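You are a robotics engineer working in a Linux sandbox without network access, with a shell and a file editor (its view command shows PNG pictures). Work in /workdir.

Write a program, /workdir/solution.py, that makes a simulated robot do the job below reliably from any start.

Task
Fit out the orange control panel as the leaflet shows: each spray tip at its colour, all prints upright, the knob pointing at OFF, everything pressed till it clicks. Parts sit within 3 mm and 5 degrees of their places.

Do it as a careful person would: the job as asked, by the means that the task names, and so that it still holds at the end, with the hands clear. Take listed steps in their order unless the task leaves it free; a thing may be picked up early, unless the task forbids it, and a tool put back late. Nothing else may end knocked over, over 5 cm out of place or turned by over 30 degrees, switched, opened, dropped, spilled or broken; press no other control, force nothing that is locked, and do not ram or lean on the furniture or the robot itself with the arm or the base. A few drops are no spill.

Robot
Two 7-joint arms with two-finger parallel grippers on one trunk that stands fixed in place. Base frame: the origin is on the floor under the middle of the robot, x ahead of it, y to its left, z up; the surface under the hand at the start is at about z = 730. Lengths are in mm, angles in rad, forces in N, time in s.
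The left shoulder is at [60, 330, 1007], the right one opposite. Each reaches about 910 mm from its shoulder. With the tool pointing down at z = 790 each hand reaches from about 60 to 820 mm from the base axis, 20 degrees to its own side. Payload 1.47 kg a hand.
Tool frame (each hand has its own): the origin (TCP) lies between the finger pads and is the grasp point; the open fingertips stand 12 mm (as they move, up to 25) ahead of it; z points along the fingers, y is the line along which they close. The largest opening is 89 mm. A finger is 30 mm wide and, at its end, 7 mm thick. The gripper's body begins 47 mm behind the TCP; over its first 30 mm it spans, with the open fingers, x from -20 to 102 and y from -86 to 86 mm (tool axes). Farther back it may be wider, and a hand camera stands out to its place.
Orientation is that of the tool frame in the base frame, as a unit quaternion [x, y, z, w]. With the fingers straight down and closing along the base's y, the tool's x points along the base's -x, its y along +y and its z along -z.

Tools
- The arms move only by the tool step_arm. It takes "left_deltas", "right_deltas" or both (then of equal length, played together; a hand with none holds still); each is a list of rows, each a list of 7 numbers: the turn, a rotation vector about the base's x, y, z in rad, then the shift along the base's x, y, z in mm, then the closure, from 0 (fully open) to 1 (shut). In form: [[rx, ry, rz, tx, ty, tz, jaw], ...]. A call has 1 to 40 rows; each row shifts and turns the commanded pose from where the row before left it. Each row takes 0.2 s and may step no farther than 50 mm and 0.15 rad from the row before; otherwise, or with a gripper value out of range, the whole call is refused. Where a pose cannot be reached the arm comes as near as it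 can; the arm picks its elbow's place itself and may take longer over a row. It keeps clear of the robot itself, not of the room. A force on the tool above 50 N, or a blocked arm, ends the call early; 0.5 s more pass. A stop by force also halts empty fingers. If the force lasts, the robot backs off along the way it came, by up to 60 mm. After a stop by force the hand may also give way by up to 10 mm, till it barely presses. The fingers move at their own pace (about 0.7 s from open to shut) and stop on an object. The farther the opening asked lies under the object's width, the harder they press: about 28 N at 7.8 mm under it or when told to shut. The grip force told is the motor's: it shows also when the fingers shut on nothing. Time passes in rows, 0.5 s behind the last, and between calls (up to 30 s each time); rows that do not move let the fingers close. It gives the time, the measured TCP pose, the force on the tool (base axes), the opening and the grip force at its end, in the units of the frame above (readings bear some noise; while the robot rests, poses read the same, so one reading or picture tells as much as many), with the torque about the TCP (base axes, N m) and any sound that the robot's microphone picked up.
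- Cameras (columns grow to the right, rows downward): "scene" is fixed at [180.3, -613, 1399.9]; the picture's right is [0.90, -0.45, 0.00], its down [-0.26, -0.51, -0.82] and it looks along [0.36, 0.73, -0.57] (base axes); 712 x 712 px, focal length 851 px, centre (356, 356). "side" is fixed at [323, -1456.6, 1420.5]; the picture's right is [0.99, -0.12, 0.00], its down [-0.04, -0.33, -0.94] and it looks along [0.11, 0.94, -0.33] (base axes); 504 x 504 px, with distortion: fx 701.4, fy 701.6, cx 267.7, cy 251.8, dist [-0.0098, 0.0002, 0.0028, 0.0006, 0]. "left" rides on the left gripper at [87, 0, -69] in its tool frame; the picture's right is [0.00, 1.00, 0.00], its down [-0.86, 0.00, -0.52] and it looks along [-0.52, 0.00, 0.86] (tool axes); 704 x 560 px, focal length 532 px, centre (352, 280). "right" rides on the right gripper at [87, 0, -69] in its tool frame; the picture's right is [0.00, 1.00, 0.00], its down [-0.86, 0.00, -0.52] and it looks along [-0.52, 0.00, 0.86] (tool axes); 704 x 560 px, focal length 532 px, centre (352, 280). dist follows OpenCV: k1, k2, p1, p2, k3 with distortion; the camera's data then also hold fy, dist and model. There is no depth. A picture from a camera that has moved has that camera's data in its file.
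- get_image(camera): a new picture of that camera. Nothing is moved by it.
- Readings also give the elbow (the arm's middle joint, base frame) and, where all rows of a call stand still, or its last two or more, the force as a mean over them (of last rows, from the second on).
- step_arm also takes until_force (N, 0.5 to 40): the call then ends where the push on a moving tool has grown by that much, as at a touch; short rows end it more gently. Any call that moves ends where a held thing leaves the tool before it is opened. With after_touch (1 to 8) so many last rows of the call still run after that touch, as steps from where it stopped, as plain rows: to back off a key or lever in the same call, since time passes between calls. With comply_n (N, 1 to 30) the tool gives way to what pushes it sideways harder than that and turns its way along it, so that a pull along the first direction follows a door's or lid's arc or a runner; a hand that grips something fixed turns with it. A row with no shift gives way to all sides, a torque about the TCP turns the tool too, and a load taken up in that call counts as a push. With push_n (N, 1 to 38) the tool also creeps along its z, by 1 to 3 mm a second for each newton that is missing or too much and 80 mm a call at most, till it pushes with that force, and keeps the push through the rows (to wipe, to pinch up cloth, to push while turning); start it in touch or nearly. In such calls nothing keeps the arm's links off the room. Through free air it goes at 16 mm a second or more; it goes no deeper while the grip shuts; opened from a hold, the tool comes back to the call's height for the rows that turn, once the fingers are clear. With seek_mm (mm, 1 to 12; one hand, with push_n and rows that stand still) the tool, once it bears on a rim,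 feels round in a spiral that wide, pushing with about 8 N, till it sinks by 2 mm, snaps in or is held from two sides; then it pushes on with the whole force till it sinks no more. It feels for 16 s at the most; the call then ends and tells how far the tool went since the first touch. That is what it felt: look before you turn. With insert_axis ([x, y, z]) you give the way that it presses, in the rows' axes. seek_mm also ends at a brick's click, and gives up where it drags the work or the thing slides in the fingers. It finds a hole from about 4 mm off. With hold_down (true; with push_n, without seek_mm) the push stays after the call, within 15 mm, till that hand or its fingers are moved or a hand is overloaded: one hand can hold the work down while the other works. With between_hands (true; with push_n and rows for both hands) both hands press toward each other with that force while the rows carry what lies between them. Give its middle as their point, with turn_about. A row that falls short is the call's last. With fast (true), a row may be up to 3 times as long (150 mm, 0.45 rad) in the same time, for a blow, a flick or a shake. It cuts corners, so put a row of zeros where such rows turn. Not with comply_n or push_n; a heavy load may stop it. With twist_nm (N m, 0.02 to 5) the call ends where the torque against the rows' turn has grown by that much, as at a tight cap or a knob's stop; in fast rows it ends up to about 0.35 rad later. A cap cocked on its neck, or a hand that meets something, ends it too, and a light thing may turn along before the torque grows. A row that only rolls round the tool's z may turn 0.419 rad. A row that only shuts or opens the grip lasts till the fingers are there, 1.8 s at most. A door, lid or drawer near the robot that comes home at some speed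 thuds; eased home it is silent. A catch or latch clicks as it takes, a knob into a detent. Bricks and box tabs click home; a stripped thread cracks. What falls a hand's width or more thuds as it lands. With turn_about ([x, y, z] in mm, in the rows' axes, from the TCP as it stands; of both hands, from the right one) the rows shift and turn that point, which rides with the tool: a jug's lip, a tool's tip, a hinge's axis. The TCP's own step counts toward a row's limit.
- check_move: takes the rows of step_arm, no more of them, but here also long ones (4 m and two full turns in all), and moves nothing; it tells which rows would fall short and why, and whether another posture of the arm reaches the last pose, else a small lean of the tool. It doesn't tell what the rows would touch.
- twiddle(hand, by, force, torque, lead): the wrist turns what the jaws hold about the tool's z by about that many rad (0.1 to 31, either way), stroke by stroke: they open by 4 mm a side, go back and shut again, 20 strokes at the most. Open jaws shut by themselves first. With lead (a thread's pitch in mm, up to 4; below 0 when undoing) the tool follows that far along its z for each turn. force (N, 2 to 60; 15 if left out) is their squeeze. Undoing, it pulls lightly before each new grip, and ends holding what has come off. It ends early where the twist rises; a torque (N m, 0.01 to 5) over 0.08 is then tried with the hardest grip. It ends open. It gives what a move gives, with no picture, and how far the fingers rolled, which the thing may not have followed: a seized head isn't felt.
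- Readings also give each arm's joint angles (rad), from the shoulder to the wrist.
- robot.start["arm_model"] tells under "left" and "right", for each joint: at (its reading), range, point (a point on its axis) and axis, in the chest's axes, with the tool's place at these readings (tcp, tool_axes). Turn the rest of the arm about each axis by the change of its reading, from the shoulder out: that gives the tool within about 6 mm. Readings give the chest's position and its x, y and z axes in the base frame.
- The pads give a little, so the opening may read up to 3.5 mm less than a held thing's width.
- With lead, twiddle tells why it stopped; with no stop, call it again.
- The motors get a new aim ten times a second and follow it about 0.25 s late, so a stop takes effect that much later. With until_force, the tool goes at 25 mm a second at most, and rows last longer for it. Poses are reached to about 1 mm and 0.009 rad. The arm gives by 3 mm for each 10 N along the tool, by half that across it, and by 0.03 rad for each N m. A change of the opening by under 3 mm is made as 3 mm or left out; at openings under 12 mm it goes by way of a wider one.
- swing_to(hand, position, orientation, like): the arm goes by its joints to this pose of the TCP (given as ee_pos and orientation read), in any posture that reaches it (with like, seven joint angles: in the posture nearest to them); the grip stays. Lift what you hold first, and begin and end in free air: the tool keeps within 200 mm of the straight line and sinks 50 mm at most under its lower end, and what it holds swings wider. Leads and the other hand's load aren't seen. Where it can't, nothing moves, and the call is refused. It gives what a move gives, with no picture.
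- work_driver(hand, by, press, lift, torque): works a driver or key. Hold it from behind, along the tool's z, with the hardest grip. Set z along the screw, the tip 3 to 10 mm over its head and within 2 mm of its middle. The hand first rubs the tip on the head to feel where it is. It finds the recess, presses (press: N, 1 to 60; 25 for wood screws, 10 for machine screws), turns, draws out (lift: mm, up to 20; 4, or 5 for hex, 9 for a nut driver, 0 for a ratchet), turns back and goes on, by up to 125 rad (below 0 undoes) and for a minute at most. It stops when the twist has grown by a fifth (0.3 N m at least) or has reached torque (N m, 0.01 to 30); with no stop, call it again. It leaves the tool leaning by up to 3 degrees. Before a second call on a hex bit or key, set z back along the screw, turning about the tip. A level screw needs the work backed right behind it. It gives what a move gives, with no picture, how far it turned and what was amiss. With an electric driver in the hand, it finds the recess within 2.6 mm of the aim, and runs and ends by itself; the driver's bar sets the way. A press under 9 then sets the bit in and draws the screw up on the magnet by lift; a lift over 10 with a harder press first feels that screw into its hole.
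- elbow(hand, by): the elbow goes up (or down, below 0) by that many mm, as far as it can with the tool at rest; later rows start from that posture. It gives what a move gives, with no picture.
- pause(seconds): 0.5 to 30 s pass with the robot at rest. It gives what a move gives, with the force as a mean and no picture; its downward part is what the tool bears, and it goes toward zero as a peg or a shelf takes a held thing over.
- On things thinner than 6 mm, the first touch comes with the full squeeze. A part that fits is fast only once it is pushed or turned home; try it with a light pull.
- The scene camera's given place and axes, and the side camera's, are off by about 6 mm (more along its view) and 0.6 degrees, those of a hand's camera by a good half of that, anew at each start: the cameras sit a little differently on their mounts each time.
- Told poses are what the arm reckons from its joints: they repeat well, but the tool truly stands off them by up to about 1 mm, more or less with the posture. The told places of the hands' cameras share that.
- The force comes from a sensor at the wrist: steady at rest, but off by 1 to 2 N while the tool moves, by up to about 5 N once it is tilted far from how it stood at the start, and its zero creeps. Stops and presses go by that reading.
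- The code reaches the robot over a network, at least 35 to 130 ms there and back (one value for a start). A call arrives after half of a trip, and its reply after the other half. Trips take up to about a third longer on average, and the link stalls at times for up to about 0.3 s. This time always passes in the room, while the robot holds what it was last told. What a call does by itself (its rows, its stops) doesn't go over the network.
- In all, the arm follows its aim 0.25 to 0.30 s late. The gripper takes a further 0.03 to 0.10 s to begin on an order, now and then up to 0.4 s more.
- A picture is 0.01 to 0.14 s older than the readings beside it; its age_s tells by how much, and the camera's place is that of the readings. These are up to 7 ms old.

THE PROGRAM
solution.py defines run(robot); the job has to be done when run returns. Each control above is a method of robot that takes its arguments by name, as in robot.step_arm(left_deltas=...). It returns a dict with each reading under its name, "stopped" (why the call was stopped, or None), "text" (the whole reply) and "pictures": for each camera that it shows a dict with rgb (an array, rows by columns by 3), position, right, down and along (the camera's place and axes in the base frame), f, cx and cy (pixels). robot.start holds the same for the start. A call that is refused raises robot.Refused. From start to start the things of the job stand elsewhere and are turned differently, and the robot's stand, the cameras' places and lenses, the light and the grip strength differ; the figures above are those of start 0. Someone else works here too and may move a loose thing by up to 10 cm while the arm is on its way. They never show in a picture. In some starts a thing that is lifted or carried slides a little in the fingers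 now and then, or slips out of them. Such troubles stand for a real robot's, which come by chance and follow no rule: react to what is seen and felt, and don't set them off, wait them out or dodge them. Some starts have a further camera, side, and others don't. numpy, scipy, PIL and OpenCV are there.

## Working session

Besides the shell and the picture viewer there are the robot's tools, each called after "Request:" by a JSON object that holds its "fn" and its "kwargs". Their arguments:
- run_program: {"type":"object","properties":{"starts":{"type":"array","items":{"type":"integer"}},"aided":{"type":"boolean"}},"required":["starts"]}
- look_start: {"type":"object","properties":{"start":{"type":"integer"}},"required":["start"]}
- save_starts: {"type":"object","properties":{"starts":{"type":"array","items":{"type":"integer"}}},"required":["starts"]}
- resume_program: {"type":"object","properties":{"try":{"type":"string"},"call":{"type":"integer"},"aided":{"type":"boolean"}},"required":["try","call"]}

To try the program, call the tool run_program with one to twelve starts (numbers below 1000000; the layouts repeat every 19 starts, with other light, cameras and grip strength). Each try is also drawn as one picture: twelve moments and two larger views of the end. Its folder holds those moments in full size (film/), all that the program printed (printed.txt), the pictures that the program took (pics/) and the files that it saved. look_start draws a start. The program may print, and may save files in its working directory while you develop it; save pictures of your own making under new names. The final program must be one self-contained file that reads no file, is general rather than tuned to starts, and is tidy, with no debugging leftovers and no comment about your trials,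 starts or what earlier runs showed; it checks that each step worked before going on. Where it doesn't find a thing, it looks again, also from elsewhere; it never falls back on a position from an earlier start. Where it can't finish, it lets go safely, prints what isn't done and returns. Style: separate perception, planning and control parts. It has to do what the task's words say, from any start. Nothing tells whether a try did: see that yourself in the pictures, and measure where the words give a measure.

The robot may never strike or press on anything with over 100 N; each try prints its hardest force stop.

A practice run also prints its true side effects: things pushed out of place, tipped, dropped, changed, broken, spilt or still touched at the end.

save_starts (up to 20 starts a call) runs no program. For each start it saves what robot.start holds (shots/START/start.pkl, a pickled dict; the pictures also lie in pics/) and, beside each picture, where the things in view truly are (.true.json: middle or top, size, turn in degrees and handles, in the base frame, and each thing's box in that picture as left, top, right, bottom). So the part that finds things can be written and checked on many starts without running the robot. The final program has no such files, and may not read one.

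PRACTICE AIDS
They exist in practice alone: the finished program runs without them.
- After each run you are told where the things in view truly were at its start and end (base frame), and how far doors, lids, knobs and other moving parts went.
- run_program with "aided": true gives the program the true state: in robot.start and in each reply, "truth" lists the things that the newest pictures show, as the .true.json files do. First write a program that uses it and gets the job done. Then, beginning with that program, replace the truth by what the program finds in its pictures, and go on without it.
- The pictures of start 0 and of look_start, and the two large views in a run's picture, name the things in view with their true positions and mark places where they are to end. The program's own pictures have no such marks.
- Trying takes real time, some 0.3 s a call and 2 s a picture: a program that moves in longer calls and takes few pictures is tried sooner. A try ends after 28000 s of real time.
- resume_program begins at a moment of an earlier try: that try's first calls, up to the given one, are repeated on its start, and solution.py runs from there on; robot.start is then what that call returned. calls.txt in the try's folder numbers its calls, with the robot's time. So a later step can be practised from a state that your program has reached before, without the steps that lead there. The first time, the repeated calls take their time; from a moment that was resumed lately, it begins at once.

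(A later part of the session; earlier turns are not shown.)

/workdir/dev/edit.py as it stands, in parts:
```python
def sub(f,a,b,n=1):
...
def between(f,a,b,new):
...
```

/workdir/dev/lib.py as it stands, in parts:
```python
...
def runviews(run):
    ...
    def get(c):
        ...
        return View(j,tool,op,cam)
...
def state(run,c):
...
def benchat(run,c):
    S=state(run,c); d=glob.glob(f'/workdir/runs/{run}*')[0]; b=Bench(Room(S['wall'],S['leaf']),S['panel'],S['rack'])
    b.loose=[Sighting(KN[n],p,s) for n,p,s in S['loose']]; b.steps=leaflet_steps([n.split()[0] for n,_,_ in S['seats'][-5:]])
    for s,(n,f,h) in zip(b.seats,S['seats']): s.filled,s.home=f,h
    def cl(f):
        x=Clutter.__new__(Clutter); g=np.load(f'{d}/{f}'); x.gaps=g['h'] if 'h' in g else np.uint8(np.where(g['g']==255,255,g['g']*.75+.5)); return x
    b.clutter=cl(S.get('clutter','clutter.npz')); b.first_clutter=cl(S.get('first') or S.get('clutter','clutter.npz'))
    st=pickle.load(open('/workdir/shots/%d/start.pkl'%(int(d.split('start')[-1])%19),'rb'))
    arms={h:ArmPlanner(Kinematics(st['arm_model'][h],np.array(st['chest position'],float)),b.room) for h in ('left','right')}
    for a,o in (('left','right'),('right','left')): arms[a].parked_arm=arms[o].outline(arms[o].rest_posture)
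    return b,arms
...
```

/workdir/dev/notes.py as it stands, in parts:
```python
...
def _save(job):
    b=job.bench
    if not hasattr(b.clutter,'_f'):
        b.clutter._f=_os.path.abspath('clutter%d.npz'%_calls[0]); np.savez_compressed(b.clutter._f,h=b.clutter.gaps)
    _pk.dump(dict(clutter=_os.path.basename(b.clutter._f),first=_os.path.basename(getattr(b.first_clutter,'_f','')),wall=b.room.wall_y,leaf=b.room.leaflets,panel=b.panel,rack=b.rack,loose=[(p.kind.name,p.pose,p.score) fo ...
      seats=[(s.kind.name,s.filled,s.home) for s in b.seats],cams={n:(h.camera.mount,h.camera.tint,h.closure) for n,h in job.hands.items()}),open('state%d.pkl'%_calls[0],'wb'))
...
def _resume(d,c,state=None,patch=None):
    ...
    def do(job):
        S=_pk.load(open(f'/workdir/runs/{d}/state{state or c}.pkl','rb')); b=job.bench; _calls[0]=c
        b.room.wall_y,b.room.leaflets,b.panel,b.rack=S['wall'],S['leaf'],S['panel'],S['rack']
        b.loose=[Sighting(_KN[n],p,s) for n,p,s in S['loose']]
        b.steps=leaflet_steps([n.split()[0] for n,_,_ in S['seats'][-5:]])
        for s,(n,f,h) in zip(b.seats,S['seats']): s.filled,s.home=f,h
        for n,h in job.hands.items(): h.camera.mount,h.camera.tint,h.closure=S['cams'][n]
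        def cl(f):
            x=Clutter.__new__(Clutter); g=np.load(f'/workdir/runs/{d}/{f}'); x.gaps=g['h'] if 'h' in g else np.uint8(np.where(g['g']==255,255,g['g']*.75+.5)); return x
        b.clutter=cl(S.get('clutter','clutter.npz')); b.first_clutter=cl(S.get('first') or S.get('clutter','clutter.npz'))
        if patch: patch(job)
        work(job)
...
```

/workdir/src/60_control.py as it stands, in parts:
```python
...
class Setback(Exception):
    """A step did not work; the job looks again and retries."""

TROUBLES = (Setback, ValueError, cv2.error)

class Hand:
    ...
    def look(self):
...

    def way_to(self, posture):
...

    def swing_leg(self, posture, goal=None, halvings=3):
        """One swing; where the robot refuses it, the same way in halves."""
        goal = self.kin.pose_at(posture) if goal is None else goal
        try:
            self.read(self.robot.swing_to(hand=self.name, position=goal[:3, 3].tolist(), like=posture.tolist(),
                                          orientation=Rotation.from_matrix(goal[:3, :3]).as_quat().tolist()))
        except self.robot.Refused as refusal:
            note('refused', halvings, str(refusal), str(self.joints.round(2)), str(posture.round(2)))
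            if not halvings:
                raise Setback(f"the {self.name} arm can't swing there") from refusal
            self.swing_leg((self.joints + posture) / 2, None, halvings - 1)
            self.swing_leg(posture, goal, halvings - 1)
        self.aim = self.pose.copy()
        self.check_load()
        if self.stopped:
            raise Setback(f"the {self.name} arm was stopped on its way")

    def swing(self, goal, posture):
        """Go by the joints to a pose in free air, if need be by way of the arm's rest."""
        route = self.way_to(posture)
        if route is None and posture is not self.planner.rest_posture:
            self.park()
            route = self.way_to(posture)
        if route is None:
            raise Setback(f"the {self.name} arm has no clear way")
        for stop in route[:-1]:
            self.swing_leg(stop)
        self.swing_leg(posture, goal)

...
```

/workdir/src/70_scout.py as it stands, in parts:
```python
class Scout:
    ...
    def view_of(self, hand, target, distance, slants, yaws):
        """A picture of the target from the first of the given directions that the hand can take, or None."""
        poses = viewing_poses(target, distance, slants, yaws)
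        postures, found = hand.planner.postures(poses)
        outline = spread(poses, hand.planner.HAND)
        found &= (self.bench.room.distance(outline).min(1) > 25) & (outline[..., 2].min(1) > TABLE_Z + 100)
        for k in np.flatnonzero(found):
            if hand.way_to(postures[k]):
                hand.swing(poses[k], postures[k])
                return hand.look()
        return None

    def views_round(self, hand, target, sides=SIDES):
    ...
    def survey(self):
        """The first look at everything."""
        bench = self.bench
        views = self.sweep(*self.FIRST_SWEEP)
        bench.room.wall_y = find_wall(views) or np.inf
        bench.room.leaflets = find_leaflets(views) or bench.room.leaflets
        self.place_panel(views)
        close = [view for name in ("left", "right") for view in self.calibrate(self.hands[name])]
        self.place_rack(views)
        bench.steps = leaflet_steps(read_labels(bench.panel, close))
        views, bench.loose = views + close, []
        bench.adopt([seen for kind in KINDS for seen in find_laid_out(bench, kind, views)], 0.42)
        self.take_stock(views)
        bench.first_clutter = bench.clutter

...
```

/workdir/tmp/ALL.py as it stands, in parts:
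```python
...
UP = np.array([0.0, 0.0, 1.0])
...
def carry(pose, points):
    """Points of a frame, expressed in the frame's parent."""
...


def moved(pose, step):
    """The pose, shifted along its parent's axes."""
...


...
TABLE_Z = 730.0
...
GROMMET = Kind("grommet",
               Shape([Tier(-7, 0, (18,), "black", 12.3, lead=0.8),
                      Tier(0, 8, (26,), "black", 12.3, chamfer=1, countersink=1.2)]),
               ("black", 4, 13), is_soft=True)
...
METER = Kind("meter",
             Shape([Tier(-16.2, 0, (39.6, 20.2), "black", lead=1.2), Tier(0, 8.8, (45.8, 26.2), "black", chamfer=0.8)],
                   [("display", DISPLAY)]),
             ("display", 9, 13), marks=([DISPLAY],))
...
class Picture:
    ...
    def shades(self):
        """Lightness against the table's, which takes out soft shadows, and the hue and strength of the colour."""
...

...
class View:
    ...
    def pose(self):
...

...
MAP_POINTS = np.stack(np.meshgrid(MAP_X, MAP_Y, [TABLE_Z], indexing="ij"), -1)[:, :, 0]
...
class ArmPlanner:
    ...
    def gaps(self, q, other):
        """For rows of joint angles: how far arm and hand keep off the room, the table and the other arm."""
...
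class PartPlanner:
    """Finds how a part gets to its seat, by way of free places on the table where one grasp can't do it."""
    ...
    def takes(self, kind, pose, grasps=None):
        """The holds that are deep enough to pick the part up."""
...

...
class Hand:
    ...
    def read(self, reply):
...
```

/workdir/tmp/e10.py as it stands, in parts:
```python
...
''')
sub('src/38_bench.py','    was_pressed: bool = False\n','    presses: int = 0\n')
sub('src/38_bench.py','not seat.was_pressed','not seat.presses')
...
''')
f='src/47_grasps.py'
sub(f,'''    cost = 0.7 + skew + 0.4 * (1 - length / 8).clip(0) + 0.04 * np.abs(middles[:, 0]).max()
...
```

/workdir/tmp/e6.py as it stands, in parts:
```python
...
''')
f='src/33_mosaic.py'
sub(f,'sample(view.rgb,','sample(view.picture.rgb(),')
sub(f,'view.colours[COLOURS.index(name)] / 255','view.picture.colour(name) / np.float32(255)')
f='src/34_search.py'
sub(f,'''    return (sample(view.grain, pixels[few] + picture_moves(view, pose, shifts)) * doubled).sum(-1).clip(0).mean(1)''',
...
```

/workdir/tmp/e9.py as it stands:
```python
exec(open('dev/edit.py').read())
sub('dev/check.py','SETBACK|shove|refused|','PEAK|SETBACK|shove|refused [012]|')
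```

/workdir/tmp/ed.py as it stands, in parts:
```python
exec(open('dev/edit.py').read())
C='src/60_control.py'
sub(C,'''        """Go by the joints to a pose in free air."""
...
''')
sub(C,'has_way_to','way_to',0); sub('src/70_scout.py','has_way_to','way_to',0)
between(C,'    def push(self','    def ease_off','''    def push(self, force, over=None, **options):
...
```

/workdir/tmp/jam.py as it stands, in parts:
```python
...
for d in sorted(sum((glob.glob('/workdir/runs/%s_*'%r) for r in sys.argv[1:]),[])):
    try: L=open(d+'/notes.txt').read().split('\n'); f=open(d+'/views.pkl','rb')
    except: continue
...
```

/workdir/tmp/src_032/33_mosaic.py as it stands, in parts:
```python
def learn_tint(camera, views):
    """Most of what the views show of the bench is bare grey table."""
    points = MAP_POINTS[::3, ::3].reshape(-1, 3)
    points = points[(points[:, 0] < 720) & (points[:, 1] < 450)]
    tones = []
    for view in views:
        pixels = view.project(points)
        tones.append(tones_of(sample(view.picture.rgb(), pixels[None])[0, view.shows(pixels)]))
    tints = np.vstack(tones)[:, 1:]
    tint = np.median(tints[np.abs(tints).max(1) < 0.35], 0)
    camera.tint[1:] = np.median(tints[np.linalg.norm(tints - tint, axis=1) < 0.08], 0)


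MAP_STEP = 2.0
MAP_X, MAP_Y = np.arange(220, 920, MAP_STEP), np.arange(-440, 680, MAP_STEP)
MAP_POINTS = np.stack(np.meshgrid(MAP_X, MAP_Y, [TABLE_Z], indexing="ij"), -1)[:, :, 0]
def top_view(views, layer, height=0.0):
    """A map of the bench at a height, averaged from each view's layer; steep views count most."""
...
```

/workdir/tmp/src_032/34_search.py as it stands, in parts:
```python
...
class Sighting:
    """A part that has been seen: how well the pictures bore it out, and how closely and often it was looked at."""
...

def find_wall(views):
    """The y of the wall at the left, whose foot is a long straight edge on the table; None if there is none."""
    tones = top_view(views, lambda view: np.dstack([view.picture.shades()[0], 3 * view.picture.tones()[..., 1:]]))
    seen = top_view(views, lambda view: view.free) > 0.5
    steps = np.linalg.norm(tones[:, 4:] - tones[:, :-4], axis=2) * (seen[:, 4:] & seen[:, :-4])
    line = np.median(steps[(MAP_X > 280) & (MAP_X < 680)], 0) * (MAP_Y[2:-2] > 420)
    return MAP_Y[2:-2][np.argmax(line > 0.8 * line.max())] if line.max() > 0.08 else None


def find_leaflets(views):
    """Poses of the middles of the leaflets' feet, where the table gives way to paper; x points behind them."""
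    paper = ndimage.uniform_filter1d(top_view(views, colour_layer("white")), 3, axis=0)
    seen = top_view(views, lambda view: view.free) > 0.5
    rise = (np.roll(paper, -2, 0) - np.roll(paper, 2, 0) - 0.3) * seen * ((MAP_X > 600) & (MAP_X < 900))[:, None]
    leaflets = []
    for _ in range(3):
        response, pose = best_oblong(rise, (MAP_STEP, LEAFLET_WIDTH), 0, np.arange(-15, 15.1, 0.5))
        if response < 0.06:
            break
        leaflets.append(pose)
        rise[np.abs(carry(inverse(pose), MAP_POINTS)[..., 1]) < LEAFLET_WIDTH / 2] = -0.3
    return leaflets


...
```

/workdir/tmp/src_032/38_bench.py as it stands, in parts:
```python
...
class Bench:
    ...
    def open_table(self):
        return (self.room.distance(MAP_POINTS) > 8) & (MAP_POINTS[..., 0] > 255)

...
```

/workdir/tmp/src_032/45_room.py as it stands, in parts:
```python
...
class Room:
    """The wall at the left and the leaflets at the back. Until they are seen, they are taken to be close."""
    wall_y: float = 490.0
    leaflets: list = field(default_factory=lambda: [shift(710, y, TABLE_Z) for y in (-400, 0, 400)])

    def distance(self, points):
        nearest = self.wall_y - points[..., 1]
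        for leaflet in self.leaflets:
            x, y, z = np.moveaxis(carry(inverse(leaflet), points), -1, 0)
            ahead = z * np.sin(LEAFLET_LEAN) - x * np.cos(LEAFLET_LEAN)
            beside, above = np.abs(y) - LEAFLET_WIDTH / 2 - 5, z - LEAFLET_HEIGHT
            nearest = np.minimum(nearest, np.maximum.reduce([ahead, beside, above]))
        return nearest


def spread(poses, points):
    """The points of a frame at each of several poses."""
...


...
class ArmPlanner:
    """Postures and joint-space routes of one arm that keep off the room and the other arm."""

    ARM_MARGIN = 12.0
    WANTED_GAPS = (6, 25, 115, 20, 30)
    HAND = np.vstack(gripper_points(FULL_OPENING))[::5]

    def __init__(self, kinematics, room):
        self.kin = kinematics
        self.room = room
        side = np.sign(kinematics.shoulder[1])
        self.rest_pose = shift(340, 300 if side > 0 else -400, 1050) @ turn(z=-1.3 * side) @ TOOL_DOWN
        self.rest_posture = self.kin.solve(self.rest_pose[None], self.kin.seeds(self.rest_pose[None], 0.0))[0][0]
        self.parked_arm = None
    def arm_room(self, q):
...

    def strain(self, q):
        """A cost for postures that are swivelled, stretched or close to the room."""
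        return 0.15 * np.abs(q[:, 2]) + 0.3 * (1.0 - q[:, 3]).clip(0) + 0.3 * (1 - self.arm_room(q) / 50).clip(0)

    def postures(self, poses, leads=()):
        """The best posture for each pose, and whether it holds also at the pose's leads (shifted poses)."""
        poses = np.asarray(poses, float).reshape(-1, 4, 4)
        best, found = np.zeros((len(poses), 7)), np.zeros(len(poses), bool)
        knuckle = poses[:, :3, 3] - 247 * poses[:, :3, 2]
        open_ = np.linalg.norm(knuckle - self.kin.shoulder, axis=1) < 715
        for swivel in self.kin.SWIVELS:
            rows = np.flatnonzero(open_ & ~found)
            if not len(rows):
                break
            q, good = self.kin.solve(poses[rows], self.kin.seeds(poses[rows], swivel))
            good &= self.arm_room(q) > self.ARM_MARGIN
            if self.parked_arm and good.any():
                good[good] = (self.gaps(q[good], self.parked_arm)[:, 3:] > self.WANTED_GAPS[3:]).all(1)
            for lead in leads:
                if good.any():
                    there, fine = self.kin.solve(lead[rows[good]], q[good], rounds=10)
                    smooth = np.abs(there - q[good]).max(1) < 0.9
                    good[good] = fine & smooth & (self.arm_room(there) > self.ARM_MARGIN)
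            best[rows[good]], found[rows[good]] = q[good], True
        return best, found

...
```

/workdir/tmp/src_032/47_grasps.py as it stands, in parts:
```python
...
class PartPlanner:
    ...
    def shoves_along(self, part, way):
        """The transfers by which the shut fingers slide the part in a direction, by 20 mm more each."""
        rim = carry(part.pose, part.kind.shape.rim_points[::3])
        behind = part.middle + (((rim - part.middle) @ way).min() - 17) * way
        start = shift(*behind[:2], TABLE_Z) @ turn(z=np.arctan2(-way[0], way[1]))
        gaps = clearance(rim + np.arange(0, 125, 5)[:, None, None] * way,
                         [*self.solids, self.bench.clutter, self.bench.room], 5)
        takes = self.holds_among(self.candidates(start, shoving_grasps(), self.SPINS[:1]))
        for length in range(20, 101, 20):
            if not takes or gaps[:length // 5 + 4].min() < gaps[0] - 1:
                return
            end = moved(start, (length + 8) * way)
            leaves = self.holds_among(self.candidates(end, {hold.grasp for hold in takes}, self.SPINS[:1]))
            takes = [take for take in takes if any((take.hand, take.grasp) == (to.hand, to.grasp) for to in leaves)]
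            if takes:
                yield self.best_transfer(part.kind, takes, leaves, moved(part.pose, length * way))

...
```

View /workdir/tmp/m1.jpg

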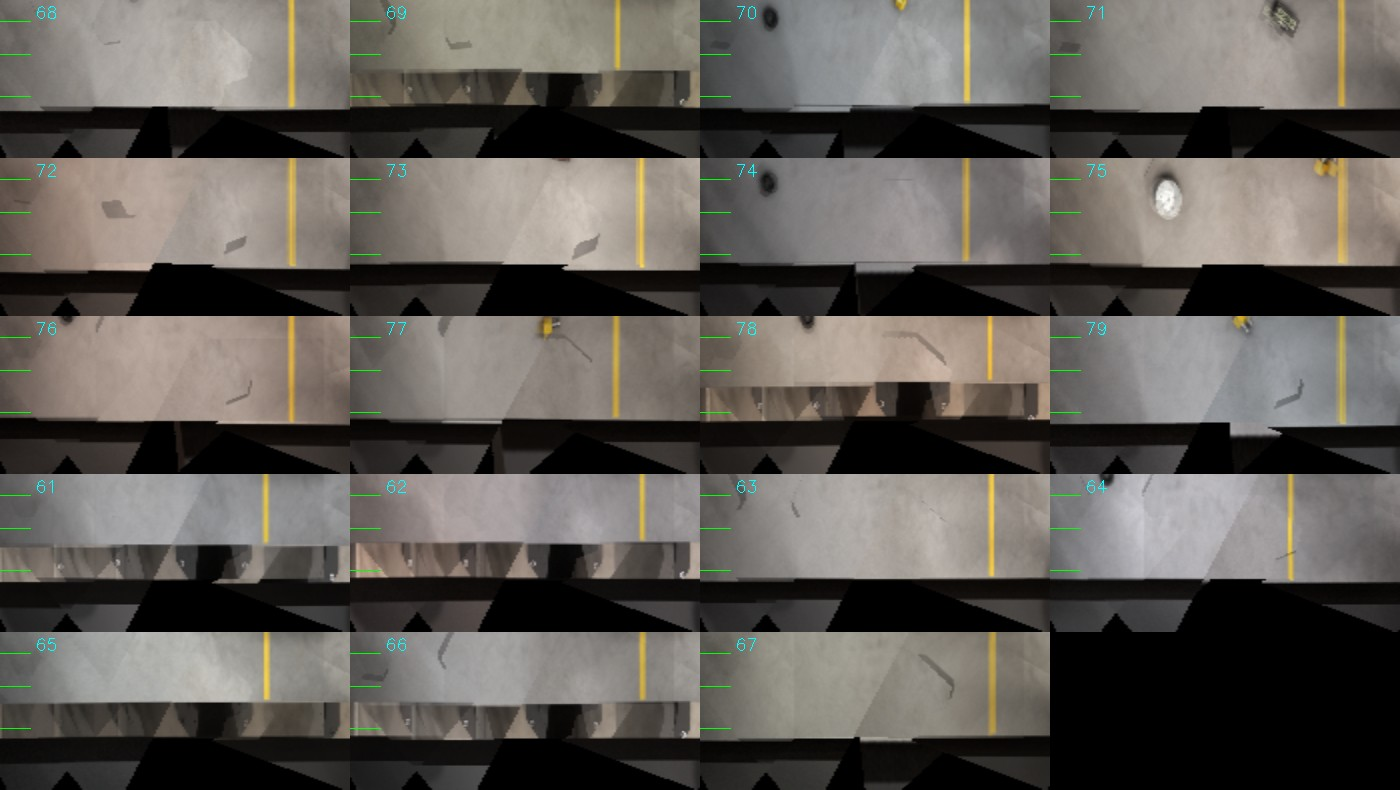

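```bash
cd /workdir && cat src/30_views.py | sed -n 150,230p; grep -n "class Clutter" -A48 src/*.py | cut -d- -f3- | head -70; cat > tmp/a.py <<'E'
exec(open('dev/lib.py').read())
b,arms=benchat('035_start70',308)
b.clutter.gaps[:]=255
b.loose=[]
pl=PartPlanner(arms,b)
for kind,rest in ((GROMMET,GROMMET.standing),(METER,METER.standing)):
  print(kind.name)
  for x in (205,230,255,280):
    row=[]
    for y in (100,200,270,330,400):
        H=pl.takes(kind,moved(rest,(x,y,TABLE_Z)))
        def ok(h):
            A=arms[h.hand]; hp=carry(moved(h.tool,110*UP),A.HAND)
            return h.posture[1]>-0.95, np.linalg.norm(hp[:,:2]-A.kin.shoulder[:2],axis=1).min()>130
        o=np.array([ok(h) for h in H]).reshape(-1,2)
        row.append('%3d %3d %3d R%d'%(len(H),o[:,0].sum(),o.all(1).sum(),sum(h.hand=='right' for h in H)))
    print(x,' | '.join(row))
E
python3 tmp/a.py
```

```text
        pixels = self.project(carry(pose, points))
        ahead = unit(self.project(carry(pose, points + 0.1 * tangents)) - pixels)
        shown = self.shows(pixels)
        return points[shown], pixels[shown], ahead[shown, ::-1] * (1, -1)

    def nearest_edges(self, pixels, normals, reach):
        """How far along each normal the picture's edge lies, and how clear it is (0 to 1)."""
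        steps = np.arange(-np.ceil(reach) - 1.5, np.ceil(reach) + 1.6, 0.5)
        line = pixels[:, None] + steps[:, None] * normals[:, None]
        sideways = normals[:, None, ::-1] * (1, -1)
        profile = sum(sample(self.picture.rgb(), line + k * sideways) for k in (-1, 0, 1)) / 3
        slope = np.linalg.norm(profile[:, 4:] - profile[:, :-4], axis=2) / 2
        slope /= profile.mean((1, 2))[:, None] + 25
        before, here, after = slope[:, :-2], slope[:, 1:-1], slope[:, 2:]
        places = steps[3:-3]
        merit = np.sqrt(here) * ((here >= before) & (here > after)) * np.exp(-0.7 * (places / reach) ** 2)
        best = np.arange(len(pixels)), merit.argmax(1)
        bend = np.minimum(before[best] - 2 * here[best] + after[best], -1e-9)
        offsets = places[best[1]] + np.clip(0.25 * (before[best] - after[best]) / bend, -0.25, 0.25)
        clear = here[best] ** 2 / (here[best] ** 2 + 0.06 ** 2)
        return offsets, clear * (merit[best] > 0) * self.shows(pixels + offsets[:, None] * normals)


def nudged(pose, twist):
    """The pose, shifted and turned about its own origin along its parent's axes."""
    return frame(Rotation.from_rotvec(twist[3:]).as_matrix() @ pose[:3, :3], pose[:3, 3] + twist[:3])


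def twist_between(start, end):
    return np.r_[end[:3, 3] - start[:3, 3], turn_between(start, end)]


@dataclass
class Fit:
    """A fitted pose, the share of its edges that the pictures bear out, and how firmly they fix it."""
    pose: np.ndarray
    support: float
    count: int
    information: np.ndarray


def edge_equations(shape, pose, view, reach):
    """Per edge point: its shift in the picture for a twist of the shape, the shift wanted, and a weight."""
    points, pixels, normals = view.edges_of(shape, pose)
    if not len(points):
        return np.zeros((0, 8))
    offsets, clear = view.nearest_edges(pixels, normals, reach)
    world = carry(pose, points)
    local = carry(inverse(view.pose), world)
    slopes = np.c_[normals, -(normals * local[:, :2]).sum(1) / local[:, 2]] * view.focal / local[:, 2:]
    slopes = slopes @ view.pose[:3, :3].T
    return np.c_[slopes, np.cross(world - pose[:3, 3], slopes), offsets, clear]


def fit_edges(shape, pose, views, freedom, reaches=(4, 3, 2, 1.5), axes=np.eye(3)):
    """The pose near the given one that lays the shape's edges on those in the views.

    `freedom` holds how far the shifts along the three axes and the turns about them may plausibly be off.
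    """
    both = np.kron(np.eye(2), axes)
    guess, prior = pose, both @ np.diag(1 / np.square(freedom)) @ both.T
    for reach in reaches:
        table = np.vstack([edge_equations(shape, pose, view, reach) for view in views])
        slopes, offsets, clear = table[:, :6], table[:, 6], table[:, 7]
        twist = np.zeros(6)
        for scale in np.geomspace(reach, max(0.5, reach / 5), 5):
            misses = offsets - slopes @ twist
            weights = clear / (1 + (misses / scale) ** 2) ** 2
            information = slopes.T @ (slopes * weights[:, None])
            twist = np.linalg.solve(information + prior,
                                    slopes.T @ (weights * offsets) + prior @ twist_between(pose, guess))
        pose = nudged(pose, twist)
    support = (clear * np.exp(-0.5 * misses ** 2)).sum() / max(len(clear), 1)
    return Fit(pose, float(support), len(clear), information)
src/35_prints.py:53:class Clutter:
    """Whatever else stands on the bench: the space through which no view shows the bare table."""

    LAYERS = np.arange(2.0, 100.0, 4.0)
    TALLEST = 70.0

    def __init__(self, views, known, open_table):
        bare, other = (np.zeros((len(self.LAYERS), *open_table.shape), np.uint8) for _ in range(2))
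        for view in views:
            pixels = view.project(MAP_POINTS)
            seen = view.without(known, margin=6).shows(pixels) & open_table
            table, tape = (sample(view.picture.colour(name), pixels) > 100 for name in ("table", "yellow"))
            is_bare = table & (np.abs(sample(view.picture.shades()[0], pixels)) < 0.22) | ndimage.binary_dilation(tape)
            is_bare = ndimage.binary_opening(is_bare | ~seen, iterations=2, border_value=1)
            eye = view.pose[:3, 3]
            for layer, height in enumerate(self.LAYERS[self.LAYERS < self.TALLEST]):
                shrink = 1 - height / (eye[2] - TABLE_Z)
                warp = np.c_[shrink * np.eye(2), (1 - shrink) * (eye - MAP_POINTS[0, 0])[1::-1] / MAP_STEP]
                for votes, where in ((bare, seen & is_bare), (other, seen & ~is_bare)):
                    votes[layer] += cv2.warpAffine(np.uint8(where), warp, where.shape[::-1], flags=cv2.INTER_NEAREST)
        filled = np.logical_and.accumulate(other > 4 * bare, 0)
        filled &= ndimage.binary_opening(filled[3], np.ones((3, 3)))
        filled |= ndimage.binary_closing(filled, np.ones((1, 9, 9)))
        self.gaps = self.gaps_round(filled)

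    @classmethod
    def gaps_round(cls, filled):
        """How far each cell is from a filled one, in thirds of a mm."""
        level = [cv2.distanceTransform(np.uint8(~layer), cv2.DIST_L2, 0).clip(0, 100) for layer in filled]
        level = [(MAP_STEP * cells) ** 2 for cells in level]
        gaps = np.zeros(filled.shape, np.uint8)
        for layer, height in enumerate(cls.LAYERS):
            squares = reduce(np.minimum, (square + int(height - z) ** 2 for square, z in zip(level, cls.LAYERS)))
            gaps[layer] = np.round(3 * np.sqrt(squares)).clip(0, 255)
        return gaps

    def distance(self, points):
        cells = (points - MAP_POINTS[0, 0] - (0, 0, self.LAYERS[0])) / (MAP_STEP, MAP_STEP, 4.0)
        cells = np.moveaxis(cells, -1, 0)[[2, 0, 1]]
        return ndimage.map_coordinates(self.gaps, cells, output=float, order=1, mode="nearest") / 3 - 1

grommet
205 232 232 232 R195 | 164 164 164 R156 |  69  69  69 R69 |  45  45  45 R45 |  24  24  24 R23
230 245 245 245 R193 | 104 104 104 R88 |  50  50  50 R44 |  32  32  32 R27 |  21  21  21 R19
255 264 264 264 R192 |  92  92  92 R73 |  32  32  32 R20 |  17  17  17 R10 |  19  19  19 R11
280 337 337 337 R191 |  83  83  83 R57 |  24  24  24 R6 |  18  18  18 R2 |  15  15  15 R6
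meter
205  53  53  53 R42 |  38  38  38 R32 |  25  25  24 R22 |  20  20  20 R18 |   4   4   4 R2
230  55  55  55 R44 |  31  31  31 R24 |  20  20  20 R16 |  15  15  15 R12 |   3   3   3 R0
255  63  63  63 R49 |  33  33  33 R24 |  16  16  16 R11 |   9   9   9 R6 |   4   4   4 R0
280  74  74  74 R49 |  30  30  30 R21 |  11  11  11 R4 |   7   7   7 R2 |   4   4   4 R0
```

```bash
cd /workdir && cp -r src tmp/src_035 && cat > tmp/e.py <<'E'
exec(open('dev/edit.py').read())
sub('src/33_mosaic.py','np.arange(220, 920, MAP_STEP)','np.arange(170, 920, MAP_STEP)')
sub('src/33_mosaic.py','points = points[(points[:, 0] < 720) & (points[:, 1] < 450)]','points = points[(points[:, 0] > 240) & (points[:, 0] < 720) & (points[:, 1] < 450)]')
between('src/34_search.py','def find_wall(views):','def find_leaflets(views):','''def tone_steps(views, axis):
    """A map of how sharply the bench's tone changes along x (axis 0) or y (axis 1)."""
    tones = top_view(views, lambda view: np.dstack([view.picture.shades()[0], 3 * view.picture.tones()[..., 1:]]))
    seen = ndimage.minimum_filter1d(top_view(views, lambda view: view.free), 5, axis, mode="constant") > 0.5
    return np.linalg.norm(np.roll(tones, -2, axis) - np.roll(tones, 2, axis), axis=2) * seen


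def find_wall(views):
    """The y of the wall at the left, whose foot is a long straight edge on the table; None if there is none."""
    line = np.median(tone_steps(views, 1)[(MAP_X > 280) & (MAP_X < 680)], 0) * (MAP_Y > 420)
    return MAP_Y[np.argmax(line > 0.8 * line.max())] if line.max() > 0.08 else None


def find_table_edge(views):
    """The x of the table's front edge, or None."""
    line = np.median(tone_steps(views, 0)[:, (MAP_Y > -250) & (MAP_Y < 450)], 1) * (MAP_X < 280)
    return MAP_X[line > 0.1].max() if line.max() > 0.1 else None


''')
E
cat dev/edit.py; python3 tmp/e.py; cat > tmp/a.py <<'E'
exec(open('dev/lib.py').read())
for s in list(range(68,80))+list(range(61,68)):
    run='%s_start%d'%('035' if s>=68 else '032',s)
    g=runviews(run)
    n=int([l for l in open(g.dir+'/notes.txt') if 'slab' in l][0].split()[0])
    V=[g(c) for c in g.calls if c<=n]
    for h in (V[0],V[-1]): pass
    tint={}
    for v in V:
        if not v.camera.tint.any():
            k=0 if v.tool[1,3]<130 else 1
    S=state(run,10**6)
    for v in V: v.camera.tint=S['cams']['right' if V.index(v)<len(V)//2 else 'left'][1]
    line = np.median(tone_steps(V, 0)[:, (MAP_Y > -250) & (MAP_Y < 450)], 1) * (MAP_X < 280)
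    print(s,len(V),S['wall'],find_wall(V),find_table_edge(V),' '.join('%d'%(100*x) for x in line[:55:1]))
E
python3 tmp/a.py
```

```text
def sub(f,a,b,n=1):
    s=open(f).read(); assert s.count(a)>=1,(f,a); open(f,'w').write(s.replace(a,b) if n==0 else s.replace(a,b,n))
def between(f,a,b,new):
    s=open(f).read(); i=s.index(a); j=s.index(b,i) if b else len(s); open(f,'w').write(s[:i]+new+s[j:])
68 12 494.0 494.0 186.0 0 0 28 29 67 107 167 202 91 6 6 3 3 3 3 3 3 3 3 3 2 3 3 2 3 2 2 2 2 2 3 3 2 2 2 2 2 2 2 2 2 2 2 2 2 2 3 2 3 3 2 2 3 3 3
69 12 546.0 546.0 238.0 0 0 14 14 13 15 19 102 109 141 124 16 16 9 8 9 8 9 9 10 10 10 10 9 9 9 9 9 9 21 29 62 100 56 23 9 3 3 3 3 3 3 3 3 3 3 3 3 3 3 3 3 3 3 3
70 12 548.0 550.0 192.0 0 0 27 29 30 32 33 50 120 93 9 70 7 4 3 3 3 3 2 2 2 2 2 2 2 2 2 2 2 2 2 2 2 2 2 2 2 2 2 2 2 2 2 2 2 2 2 2 2 2 2 2 2 2 2
71 12 500.0 500.0 186.0 0 0 22 25 24 203 215 173 170 7 3 2 2 2 3 2 2 2 2 2 2 2 2 2 2 2 2 2 2 2 2 2 2 2 2 2 2 2 2 2 2 2 2 2 2 2 2 2 2 2 2 2 2 2 2
72 12 498.0 500.0 186.0 0 0 27 58 204 205 128 15 12 6 6 5 3 3 3 2 2 2 3 3 2 2 3 2 2 2 2 2 2 2 2 2 2 2 2 2 2 2 2 2 2 2 2 2 2 2 2 2 2 2 2 2 2 2 2
73 12 492.0 492.0 184.0 0 0 21 36 36 35 40 16 4 4 5 4 4 3 2 2 2 2 2 2 2 2 2 2 2 2 2 2 2 2 2 2 2 2 2 2 2 2 2 2 2 2 2 2 2 2 2 2 2 2 2 2 2 2 2
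74 12 544.0 544.0 190.0 0 0 27 25 21 21 61 135 186 194 105 6 8 3 3 3 3 3 3 3 2 3 3 2 2 2 2 2 2 2 2 2 2 2 2 2 2 2 2 2 2 2 2 2 2 2 2 2 2 2 2 2 2 2 2
75 12 496.0 496.0 190.0 0 0 19 19 20 30 179 174 182 139 39 4 3 3 3 3 3 3 4 4 4 4 4 4 4 4 4 3 3 3 3 3 3 3 3 3 3 3 3 3 3 3 4 3 3 3 3 3 3 3 3 3 3 3 3
76 12 492.0 492.0 192.0 0 0 21 19 22 28 34 93 192 111 30 22 3 3 3 3 3 2 3 3 3 3 3 3 3 2 2 2 2 2 2 2 2 2 2 2 2 2 2 2 2 2 2 3 3 2 3 3 2 2 3 3 3 2 2
77 12 544.0 544.0 196.0 0 0 26 26 24 24 26 30 103 194 171 115 111 17 2 2 2 2 2 2 2 2 2 2 2 2 2 2 2 2 2 2 2 2 2 2 2 2 2 2 2 2 2 2 2 2 2 2 2 2 2 2 2 2 2
78 12 496.0 496.0 244.0 0 0 9 10 9 8 7 13 66 114 112 128 74 45 45 13 8 7 9 9 9 9 10 9 9 8 8 8 8 8 11 28 27 49 75 31 24 14 4 3 3 3 2 2 2 2 2 2 2 2 2 2 2 2 2
79 12 494.0 494.0 188.0 0 0 26 29 45 42 182 203 114 14 8 3 3 3 3 3 3 3 3 3 3 3 3 3 3 3 3 3 2 2 3 2 2 3 3 2 2 2 2 2 2 2 2 2 2 2 2 2 2 2 2 3 2 2 2
61 12 544.0 544.0 238.0 0 0 9 8 9 13 43 44 90 96 25 55 14 14 15 15 16 17 17 17 17 18 18 18 18 18 17 17 15 21 32 73 76 47 18 6 4 3 3 2 2 2 2 2 2 2 2 2 2 2 2 2 2 2 2
62 12 492.0 492.0 242.0 0 0 15 14 15 15 14 22 29 108 123 156 69 16 16 15 16 15 14 15 15 16 15 15 15 15 15 16 16 16 14 17 56 69 73 45 18 3 3 3 3 2 2 2 2 2 2 2 2 2 2 2 2 2 2
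63 12 494.0 494.0 194.0 0 0 32 28 26 27 26 33 164 217 205 185 35 3 3 2 2 2 2 2 2 2 2 2 2 2 2 2 2 2 2 2 2 2 2 2 2 2 2 2 2 2 2 2 2 2 2 2 2 2 2 2 2 2 2
64 12 588.0 588.0 192.0 0 0 31 30 32 42 44 58 180 95 14 12 7 5 4 4 4 3 3 3 3 3 2 3 2 2 2 2 3 2 2 3 3 3 3 2 2 3 2 3 2 2 3 3 2 2 2 3 2 3 3 3 2 3 2
65 12 546.0 546.0 238.0 0 0 13 13 11 10 15 41 86 96 78 72 15 12 13 13 13 15 14 16 17 17 18 18 18 18 18 18 19 19 23 92 96 100 71 7 8 6 5 4 4 3 3 3 2 2 3 2 2 2 2 2 2 2 2
66 12 500.0 500.0 238.0 0 0 12 12 12 13 18 60 95 132 60 20 13 14 14 14 14 15 15 16 16 16 16 16 16 17 17 17 17 17 26 64 48 48 22 7 4 3 3 3 2 2 2 2 2 2 2 2 2 2 2 2 2 2 2
67 12 494.0 494.0 190.0 0 0 24 22 23 26 22 67 128 166 169 7 4 3 2 2 3 3 2 2 2 3 2 2 2 3 2 2 2 2 2 2 2 2 2 2 2 2 2 2 2 2 2 3 3 2 2 2 2 2 2 2 2 2 2
```

```bash
cd /workdir && cat > tmp/e.py <<'E'
exec(open('dev/edit.py').read())
sub('src/34_search.py','return MAP_X[line > 0.1].max() if line.max() > 0.1 else None','return MAP_X[line > 0.15].max() if line.max() > 0.15 else None')
sub('src/45_room.py','''    """The wall at the left and the leaflets at the back. Until they are seen, they are taken to be close."""
    wall_y: float = 490.0
''','''    """The table's front edge, the wall at the left and the leaflets at the back: taken to be close until seen."""
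    edge_x: float = 245.0
    wall_y: float = 490.0
''')
sub('src/38_bench.py','(MAP_POINTS[..., 0] > 255)','(MAP_POINTS[..., 0] > self.room.edge_x + 10)')
sub('src/70_scout.py','''        bench.room.wall_y = find_wall(views) or np.inf
''','''        bench.room.edge_x = find_table_edge(views) or bench.room.edge_x
        bench.room.wall_y = find_wall(views) or np.inf
''')
sub('src/70_scout.py','''            if hand.way_to(postures[k]):
                hand.swing(poses[k], postures[k])
                return hand.look()
''','''            if hand.way_to(postures[k]):
                with suppress(NoWay):
                    hand.swing(poses[k], postures[k])
                    return hand.look()
''')
sub('src/60_control.py','''TROUBLES =''','''class NoWay(Setback):
    """An arm can't get to a pose."""


TROUBLES =''')
sub('src/60_control.py','raise Setback(f"the {self.name} arm can\'t swing there")','raise NoWay(f"the {self.name} arm can\'t swing there")')
sub('src/60_control.py','raise Setback(f"the {self.name} arm has no clear way")','raise NoWay(f"the {self.name} arm has no clear way")')
sub('src/45_room.py','''        open_ = np.linalg.norm(knuckle - self.kin.shoulder, axis=1) < 715
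''','''        open_ = (np.linalg.norm(knuckle - self.kin.shoulder, axis=1) < 715) & (self.shoulder_room(poses) > 130)
''')
sub('src/45_room.py','''            good &= self.arm_room(q) > self.ARM_MARGIN
''','''            good &= (self.arm_room(q) > self.ARM_MARGIN) & (q[:, 1] > self.FARTHEST_BACK)
''')
sub('src/45_room.py','''    ARM_MARGIN = 12.0
''','''    ARM_MARGIN = 12.0
    FARTHEST_BACK = -0.95
''')
sub('src/45_room.py','''    def strain(self, q):''','''    def shoulder_room(self, poses):
        """How far the hand keeps off the upright axes of both shoulders."""
        x, y, _ = np.moveaxis(spread(poses, self.HAND[::3]), -1, 0)
        return np.hypot(x - self.kin.shoulder[0], np.abs(y) - abs(self.kin.shoulder[1])).min(1)

    def strain(self, q):''')
sub('src/47_grasps.py','''            if not takes or gaps[:length // 5 + 4].min() < gaps[0] - 1:
                return
''','''            nears_edge = way[0] < 0 and rim[:, 0].min() + length * way[0] < self.bench.room.edge_x + 40
            if not takes or nears_edge or gaps[:length // 5 + 4].min() < gaps[0] - 1:
                return
''')
# dev helpers
for f in ('dev/lib.py',):
    sub(f,"Room(S['wall'],S['leaf'])","Room(S.get('edge',245),S['wall'],S['leaf'])")
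    sub(f,"*.75+.5)); return x","*.75+.5)); x.gaps=np.pad(x.gaps,((0,0),(len(MAP_X)-x.gaps.shape[1],0),(0,0)),constant_values=255); return x")
sub('dev/notes.py',"*.75+.5)); return x","*.75+.5)); x.gaps=np.pad(x.gaps,((0,0),(len(MAP_X)-x.gaps.shape[1],0),(0,0)),constant_values=255); return x")
sub('dev/notes.py',"wall=b.room.wall_y,","wall=b.room.wall_y,edge=b.room.edge_x,")
sub('dev/notes.py',"        b.loose=[Sighting(_KN","        b.room.edge_x=S.get('edge',245); b.loose=[Sighting(_KN")
E
python3 tmp/e.py; head -30 src/10_geometry.py; grep -n "Room(" src/*.py
```

```text
"""Fit out the orange control panel in the leaflet's order.

Sections: geometry, the things of the job, perception, planning, control, the job.
Lengths are in mm, angles in rad, forces in N. Poses are 4 x 4 matrices.
"""
import copy
import itertools
from collections import Counter, defaultdict
from dataclasses import dataclass, field, replace
from functools import cache, cached_property, lru_cache, reduce

import cv2
import numpy as np
from scipy import ndimage
from scipy.optimize import least_squares, linear_sum_assignment
from scipy.spatial.transform import Rotation

# =============================================================================
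# Geometry
# =============================================================================

UP = np.array([0.0, 0.0, 1.0])


def unit(v):
    v = np.asarray(v, float)
    return v / np.maximum(np.linalg.norm(v, axis=-1, keepdims=True), 1e-9)


def wrap(angle):
src/80_job.py:265:        self.bench = Bench(Room())
```

```bash
cd /workdir && sed -i 's/^from dataclasses import/from contextlib import suppress\nfrom dataclasses import/' src/10_geometry.py && sh build.sh && n=$(grep -n "didn't go in" runs/035_start68/notes.txt | head -1 | cut -d: -f1) && sed -n "$((n-46)),$((n+2))p" runs/035_start68/notes.txt | cut -c1-160; cat src/36_close.py
```

```text
285 in hand 0.63 [0.1 0.0 -0.2|0.0 -0.4 0.0] 25.70
285 lean grommet 0.22
291 panel 0.72 [0.3 -0.1 -0.1|0.0 0.0 0.1]
294 top [0.3 0.4 1.2|0.1 0.1 -0.1] [0.1 1.0 0.7]
295    7 [1.1 -0.7 1.2|-0.0 -0.1 -0.2] [-1.7 1.6 5.5]
296    17 [0.7 -0.5 1.0|-0.3 -0.6 -0.2] [-1.5 0.9 14.1]
297 HEARD snap
297    21 [0.6 -0.4 -0.0|-0.5 -0.8 -0.2] [-2.1 0.7 20.0]
298 == grommet [742.0 120.9 737.2] up0 [('left', 12, (1.4))]
302 seen 0.67 [-0.6 -0.6 0.0|0.0 0.1 -0.0]
305 seen 0.07 [-31.3 5.5 3.2|3.9 -34.7 -1.1]
305 SETBACK Setback("the grommet isn't where it was") 
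352 slab 0.79 [620.0 133.5 763.3] -95.70
352 rack 0.48 [581.3 -82.8 745.4] -179.95
381 inspect grommet 0.68 [758.3 164.5 738.5] 3 0.64 [758.3 163.8 737.0] up0
381 stock [('gauge', 0.78, [445.0, 59.0, 744.0]), ('meter', 0.7, [372.0, -2.0, 743.0]), ('rocker', 0.61, [745.0, 41.0, 743.0]), ('red tip', 0.6, [628.0, -83.0, 
381 == grommet [758.3 163.8 736.5] up0 [('left', -12, (1.4))]
386 seen 0.67 [-0.1 -0.5 0.2|0.1 -0.1 0.0]
389 seen 0.50 [0.4 0.1 0.3|-0.0 0.1 -0.0]
398 grip 18.70 26 13.50 [0.0 0.9 0.4] [-0.1 0.3 -0.8|-0.3 -0.3 -0.1]
403 in hand 0.59 [-0.7 -0.5 -1.4|-1.0 0.0 -0.1] 18.70
403 panel 0.71 [-0.7 -0.5 1.0|0.1 -0.1 0.1]
406 in hand 0.60 [0.1 -0.0 -0.1|-0.1 0.1 -0.2] 18.70
406 panel 0.67 [-0.1 -0.9 0.3|-0.1 -0.0 -0.0]
409 in hand 0.66 [0.2 0.1 -0.2|-0.3 0.6 0.1] 25.90
409 panel 0.65 [0.2 0.7 -0.3|0.1 -0.0 -0.1]
415 hover [-0.1 0.0 8.8|-0.3 0.1 -0.1]
416 touch [-0.1 -0.1 4.9|-0.3 0.1 -0.1] [0.2 0.6 1.0] True
417 push [0.4 -0.4 4.9|-0.2 0.3 -0.1] [-1.9 1.9 5.5]
418 seek [0.6 -5.2 5.0|-0.6 -0.2 -0.9] [-0.3 0.8 8.1]
421 in hand 0.66 [-0.3 0.0 0.3|0.2 -0.2 -0.1] 25.90
421 panel 0.64 [-1.5 -4.5 0.2|0.0 -0.0 0.1]
424 in hand 0.65 [0.3 -0.0 -0.3|-0.0 0.3 0.0] 25.90
424 panel 0.65 [0.1 -0.1 -0.0|0.0 -0.0 0.0]
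431 hover [0.3 0.0 8.3|0.0 0.3 -0.0]
432 touch [0.5 0.0 4.8|0.0 0.3 -0.0] [-0.1 1.2 1.1] True
433 push [0.9 -0.2 4.8|-0.0 0.2 0.1] [-1.3 1.8 5.4]
434 seek [1.5 -3.8 4.7|0.2 -0.6 -0.5] [-0.2 0.9 8.1]
437 in hand 0.62 [0.1 0.0 -0.3|0.2 -1.1 -0.0] 25.70
437 panel 0.65 [0.6 -3.4 -0.0|0.1 -0.0 -0.3]
440 in hand 0.61 [0.2 0.0 -0.2|0.1 0.0 -0.0] 25.70
440 panel 0.66 [0.1 0.3 0.1|0.0 -0.0 -0.0]
441 hover [-0.2 0.2 8.5|-0.2 -0.1 -0.1]
442 touch [0.3 -0.4 5.1|-0.2 -0.1 -0.1] [0.1 0.7 0.4] True
443 push [0.8 -0.6 5.1|-0.2 -0.3 -0.0] [-1.1 1.6 5.2]
444 seek [0.9 -5.7 5.4|-0.5 -0.1 -0.4] [-0.1 1.2 8.1]
445 SETBACK Setback("the grommet didn't go in") 
449 in hand 0.64 [-0.4 -0.0 0.3|0.2 -0.1 -0.0] 25.70
451 down [-0.3 0.4 0.5|0.1 -0.1 -0.2] True


LEGIBLE = 0.15


def with_print_read(kind, pose, view):
    """The pose with the turn that the part's print shows; None if glare or shadow hides that."""
    if not kind.has_print or pose[2, 2] < 0.8:
        return None
    read, match = fit_print(kind, pose, view)
    return read if match > LEGIBLE else None


def find_panel(bench, view, held=()):
    """The panel's pose in a close view that has it about where it was, and how well the picture bears that out."""
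    view = view.without([*held, *[(part.kind.shape, part.pose) for part in bench.loose]])
    panel = Assembly(bench.fitted_panel())

    def search(yaw, shifts):
        guess = bench.panel @ turn(z=yaw)
        merit = edge_likeness(panel, guess, view, shifts) * (1 - 0.012 * np.linalg.norm(shifts, axis=1))
        fit = fit_edges(panel, moved(guess, shifts[merit.argmax()]), [view], (3, 3, 0.2, 0.001, 0.001, 0.015),
                        (7, 5, 3, 2, 1.5))
        return fit.pose, fit.support * (fit.count > 60)

    found = [search(0, grid_of(12, 0.6))]
    if found[0][1] < 0.4:
        found += [search(yaw, grid_of(24, 0.7)) for yaw in np.radians((-4, -2, 0, 2, 4))]
    return max(found, key=lambda entry: entry[1])


def sight_closely(part, view):
    """A closer sighting of a part near its last known pose, with its print read."""
    kind, doubt = part.kind, 0.3

    def sight(guesses, reach):
        return Sighting(kind, *best_fit(kind.shape, guesses, [view], reach, ON_TABLE, doubt))

    seen = sight([part.pose], 8)
    if seen.score < 0.4:
        turned = [nudged(part.pose, np.r_[0, 0, 0, yaw * UP]) for yaw in np.radians(np.arange(0, 360, 15))]
        seen = better_of(seen, sight(turned, 8 if part.is_inspected else 30))
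    if (read := with_print_read(kind, seen.pose, view)) is not None:
        seen = sight([read], 0)
    seen = sight_leaning(seen, [view], doubt)
    if (read := with_print_read(kind, seen.pose, view)) is not None:
        seen.pose[:3, :3] = read[:3, :3]
    elif kind.shape.head.is_round:
        seen.pose = spun_like(seen.pose, part.pose)
    return seen


def sight_neighbours(bench, part, view):
    """Bring up to date what lies close to a part, since the fingers have to pass it."""
    for other in bench.loose:
        if other is not part and gap_xy(other.pose, part.pose) < 80:
            seen = sight_at(other.kind, [other.pose], [view], 3, doubt=0.3)
            other.pose = seen.pose if seen and seen.score > 0.45 else other.pose
    if bench.rack is not None and gap_xy(bench.rack, part.pose) < 160:
        bare = view.without([(other.kind.shape, other.pose) for other in bench.loose])
        fit = fit_edges(RACK, bench.rack, [bare], (1, 1, 0.3, 0.001, 0.001, 0.01))
        bench.rack = fit.pose if fit.support > 0.5 and fit.count > 100 else bench.rack


@dataclass
class Load:
    """A part in the fingers: its pose in the tool frame, and the direction there that was up as it was taken."""
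    kind: Kind
    pose: np.ndarray
    up: np.ndarray


def sight_in_hand(load, view):
    """The part's pose in the tool frame. It may have slid along the pads from where it was."""
    kind, pose, closing = load.kind, view.tool @ load.pose, view.tool[:3, 1]
    aside = unit(np.cross(closing, view.tool[:3, :3] @ load.up))
    axes = np.stack([aside, closing, np.cross(aside, closing)], 1)
    shape = Squashed(kind.shape, (view.opening + 0.3) / kind.shape.head.width[0]) if kind.is_soft else kind.shape
    spin = 0.1 if kind is KNOB else 0.01
    fit = fit_edges(shape, pose, [view], (1.5, 0.3, 0.4, 0.005, 0.02, spin), (6, 4, 3, 2, 1.5), axes)

    def surprise(twist):
        way = np.linalg.norm(twist[:3]) + 15 * abs(twist[3:] @ closing)
        return min(0.025 * way ** 2, 0.12 + 0.004 * way)

    sight = unit(pose[:3, 3] - view.pose[:3, 3])
    slides = np.outer(np.arange(-12, 12.1, 0.3), unit(np.cross(closing, sight)))
    guesses = [nudged(pose, np.r_[depth * sight, pitch * closing])
               for depth in range(-6, 13, 3) for pitch in np.arange(-0.45, 0.46, 0.09)]
    merits = np.array([edge_likeness(shape, guess, view, slides) for guess in guesses])
    slid = max((fit_edges(shape, moved(guesses[k], slides[merits[k].argmax()]), [view],
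                          (3, 0.3, 3, 0.02, 0.1, spin), (6, 4, 3, 2, 1.5), axes)
                for k in np.argsort(-merits.max(1))[:4]), key=lambda other: other.support)
    fit = max(fit, slid, key=lambda other: other.support - surprise(twist_between(pose, other.pose)))
    if kind.shape.head.is_round and (read := with_print_read(kind, fit.pose, view)) is not None:
        fit.pose[:3, :3] = read[:3, :3]
    note('in hand', fit.support, twist_between(load.pose, inverse(view.tool) @ fit.pose), view.opening)
    return inverse(view.tool) @ fit.pose


def sight_seated(bench, seat, view):
    """A sighting of the part that has just been put into the seat, with its print read."""
    kind, guess = seat.kind, bench.panel @ seat.local @ shift(z=1.5)
    seen = Sighting(kind, *best_fit(kind.shape, [guess], [view], 1, (1, 1, 1, 0.02, 0.02, 0.05), doubt=0.5))
    if (read := with_print_read(kind, seen.pose, view)) is not None:
        seen.pose[:3, :3] = read[:3, :3]
    return seen
```

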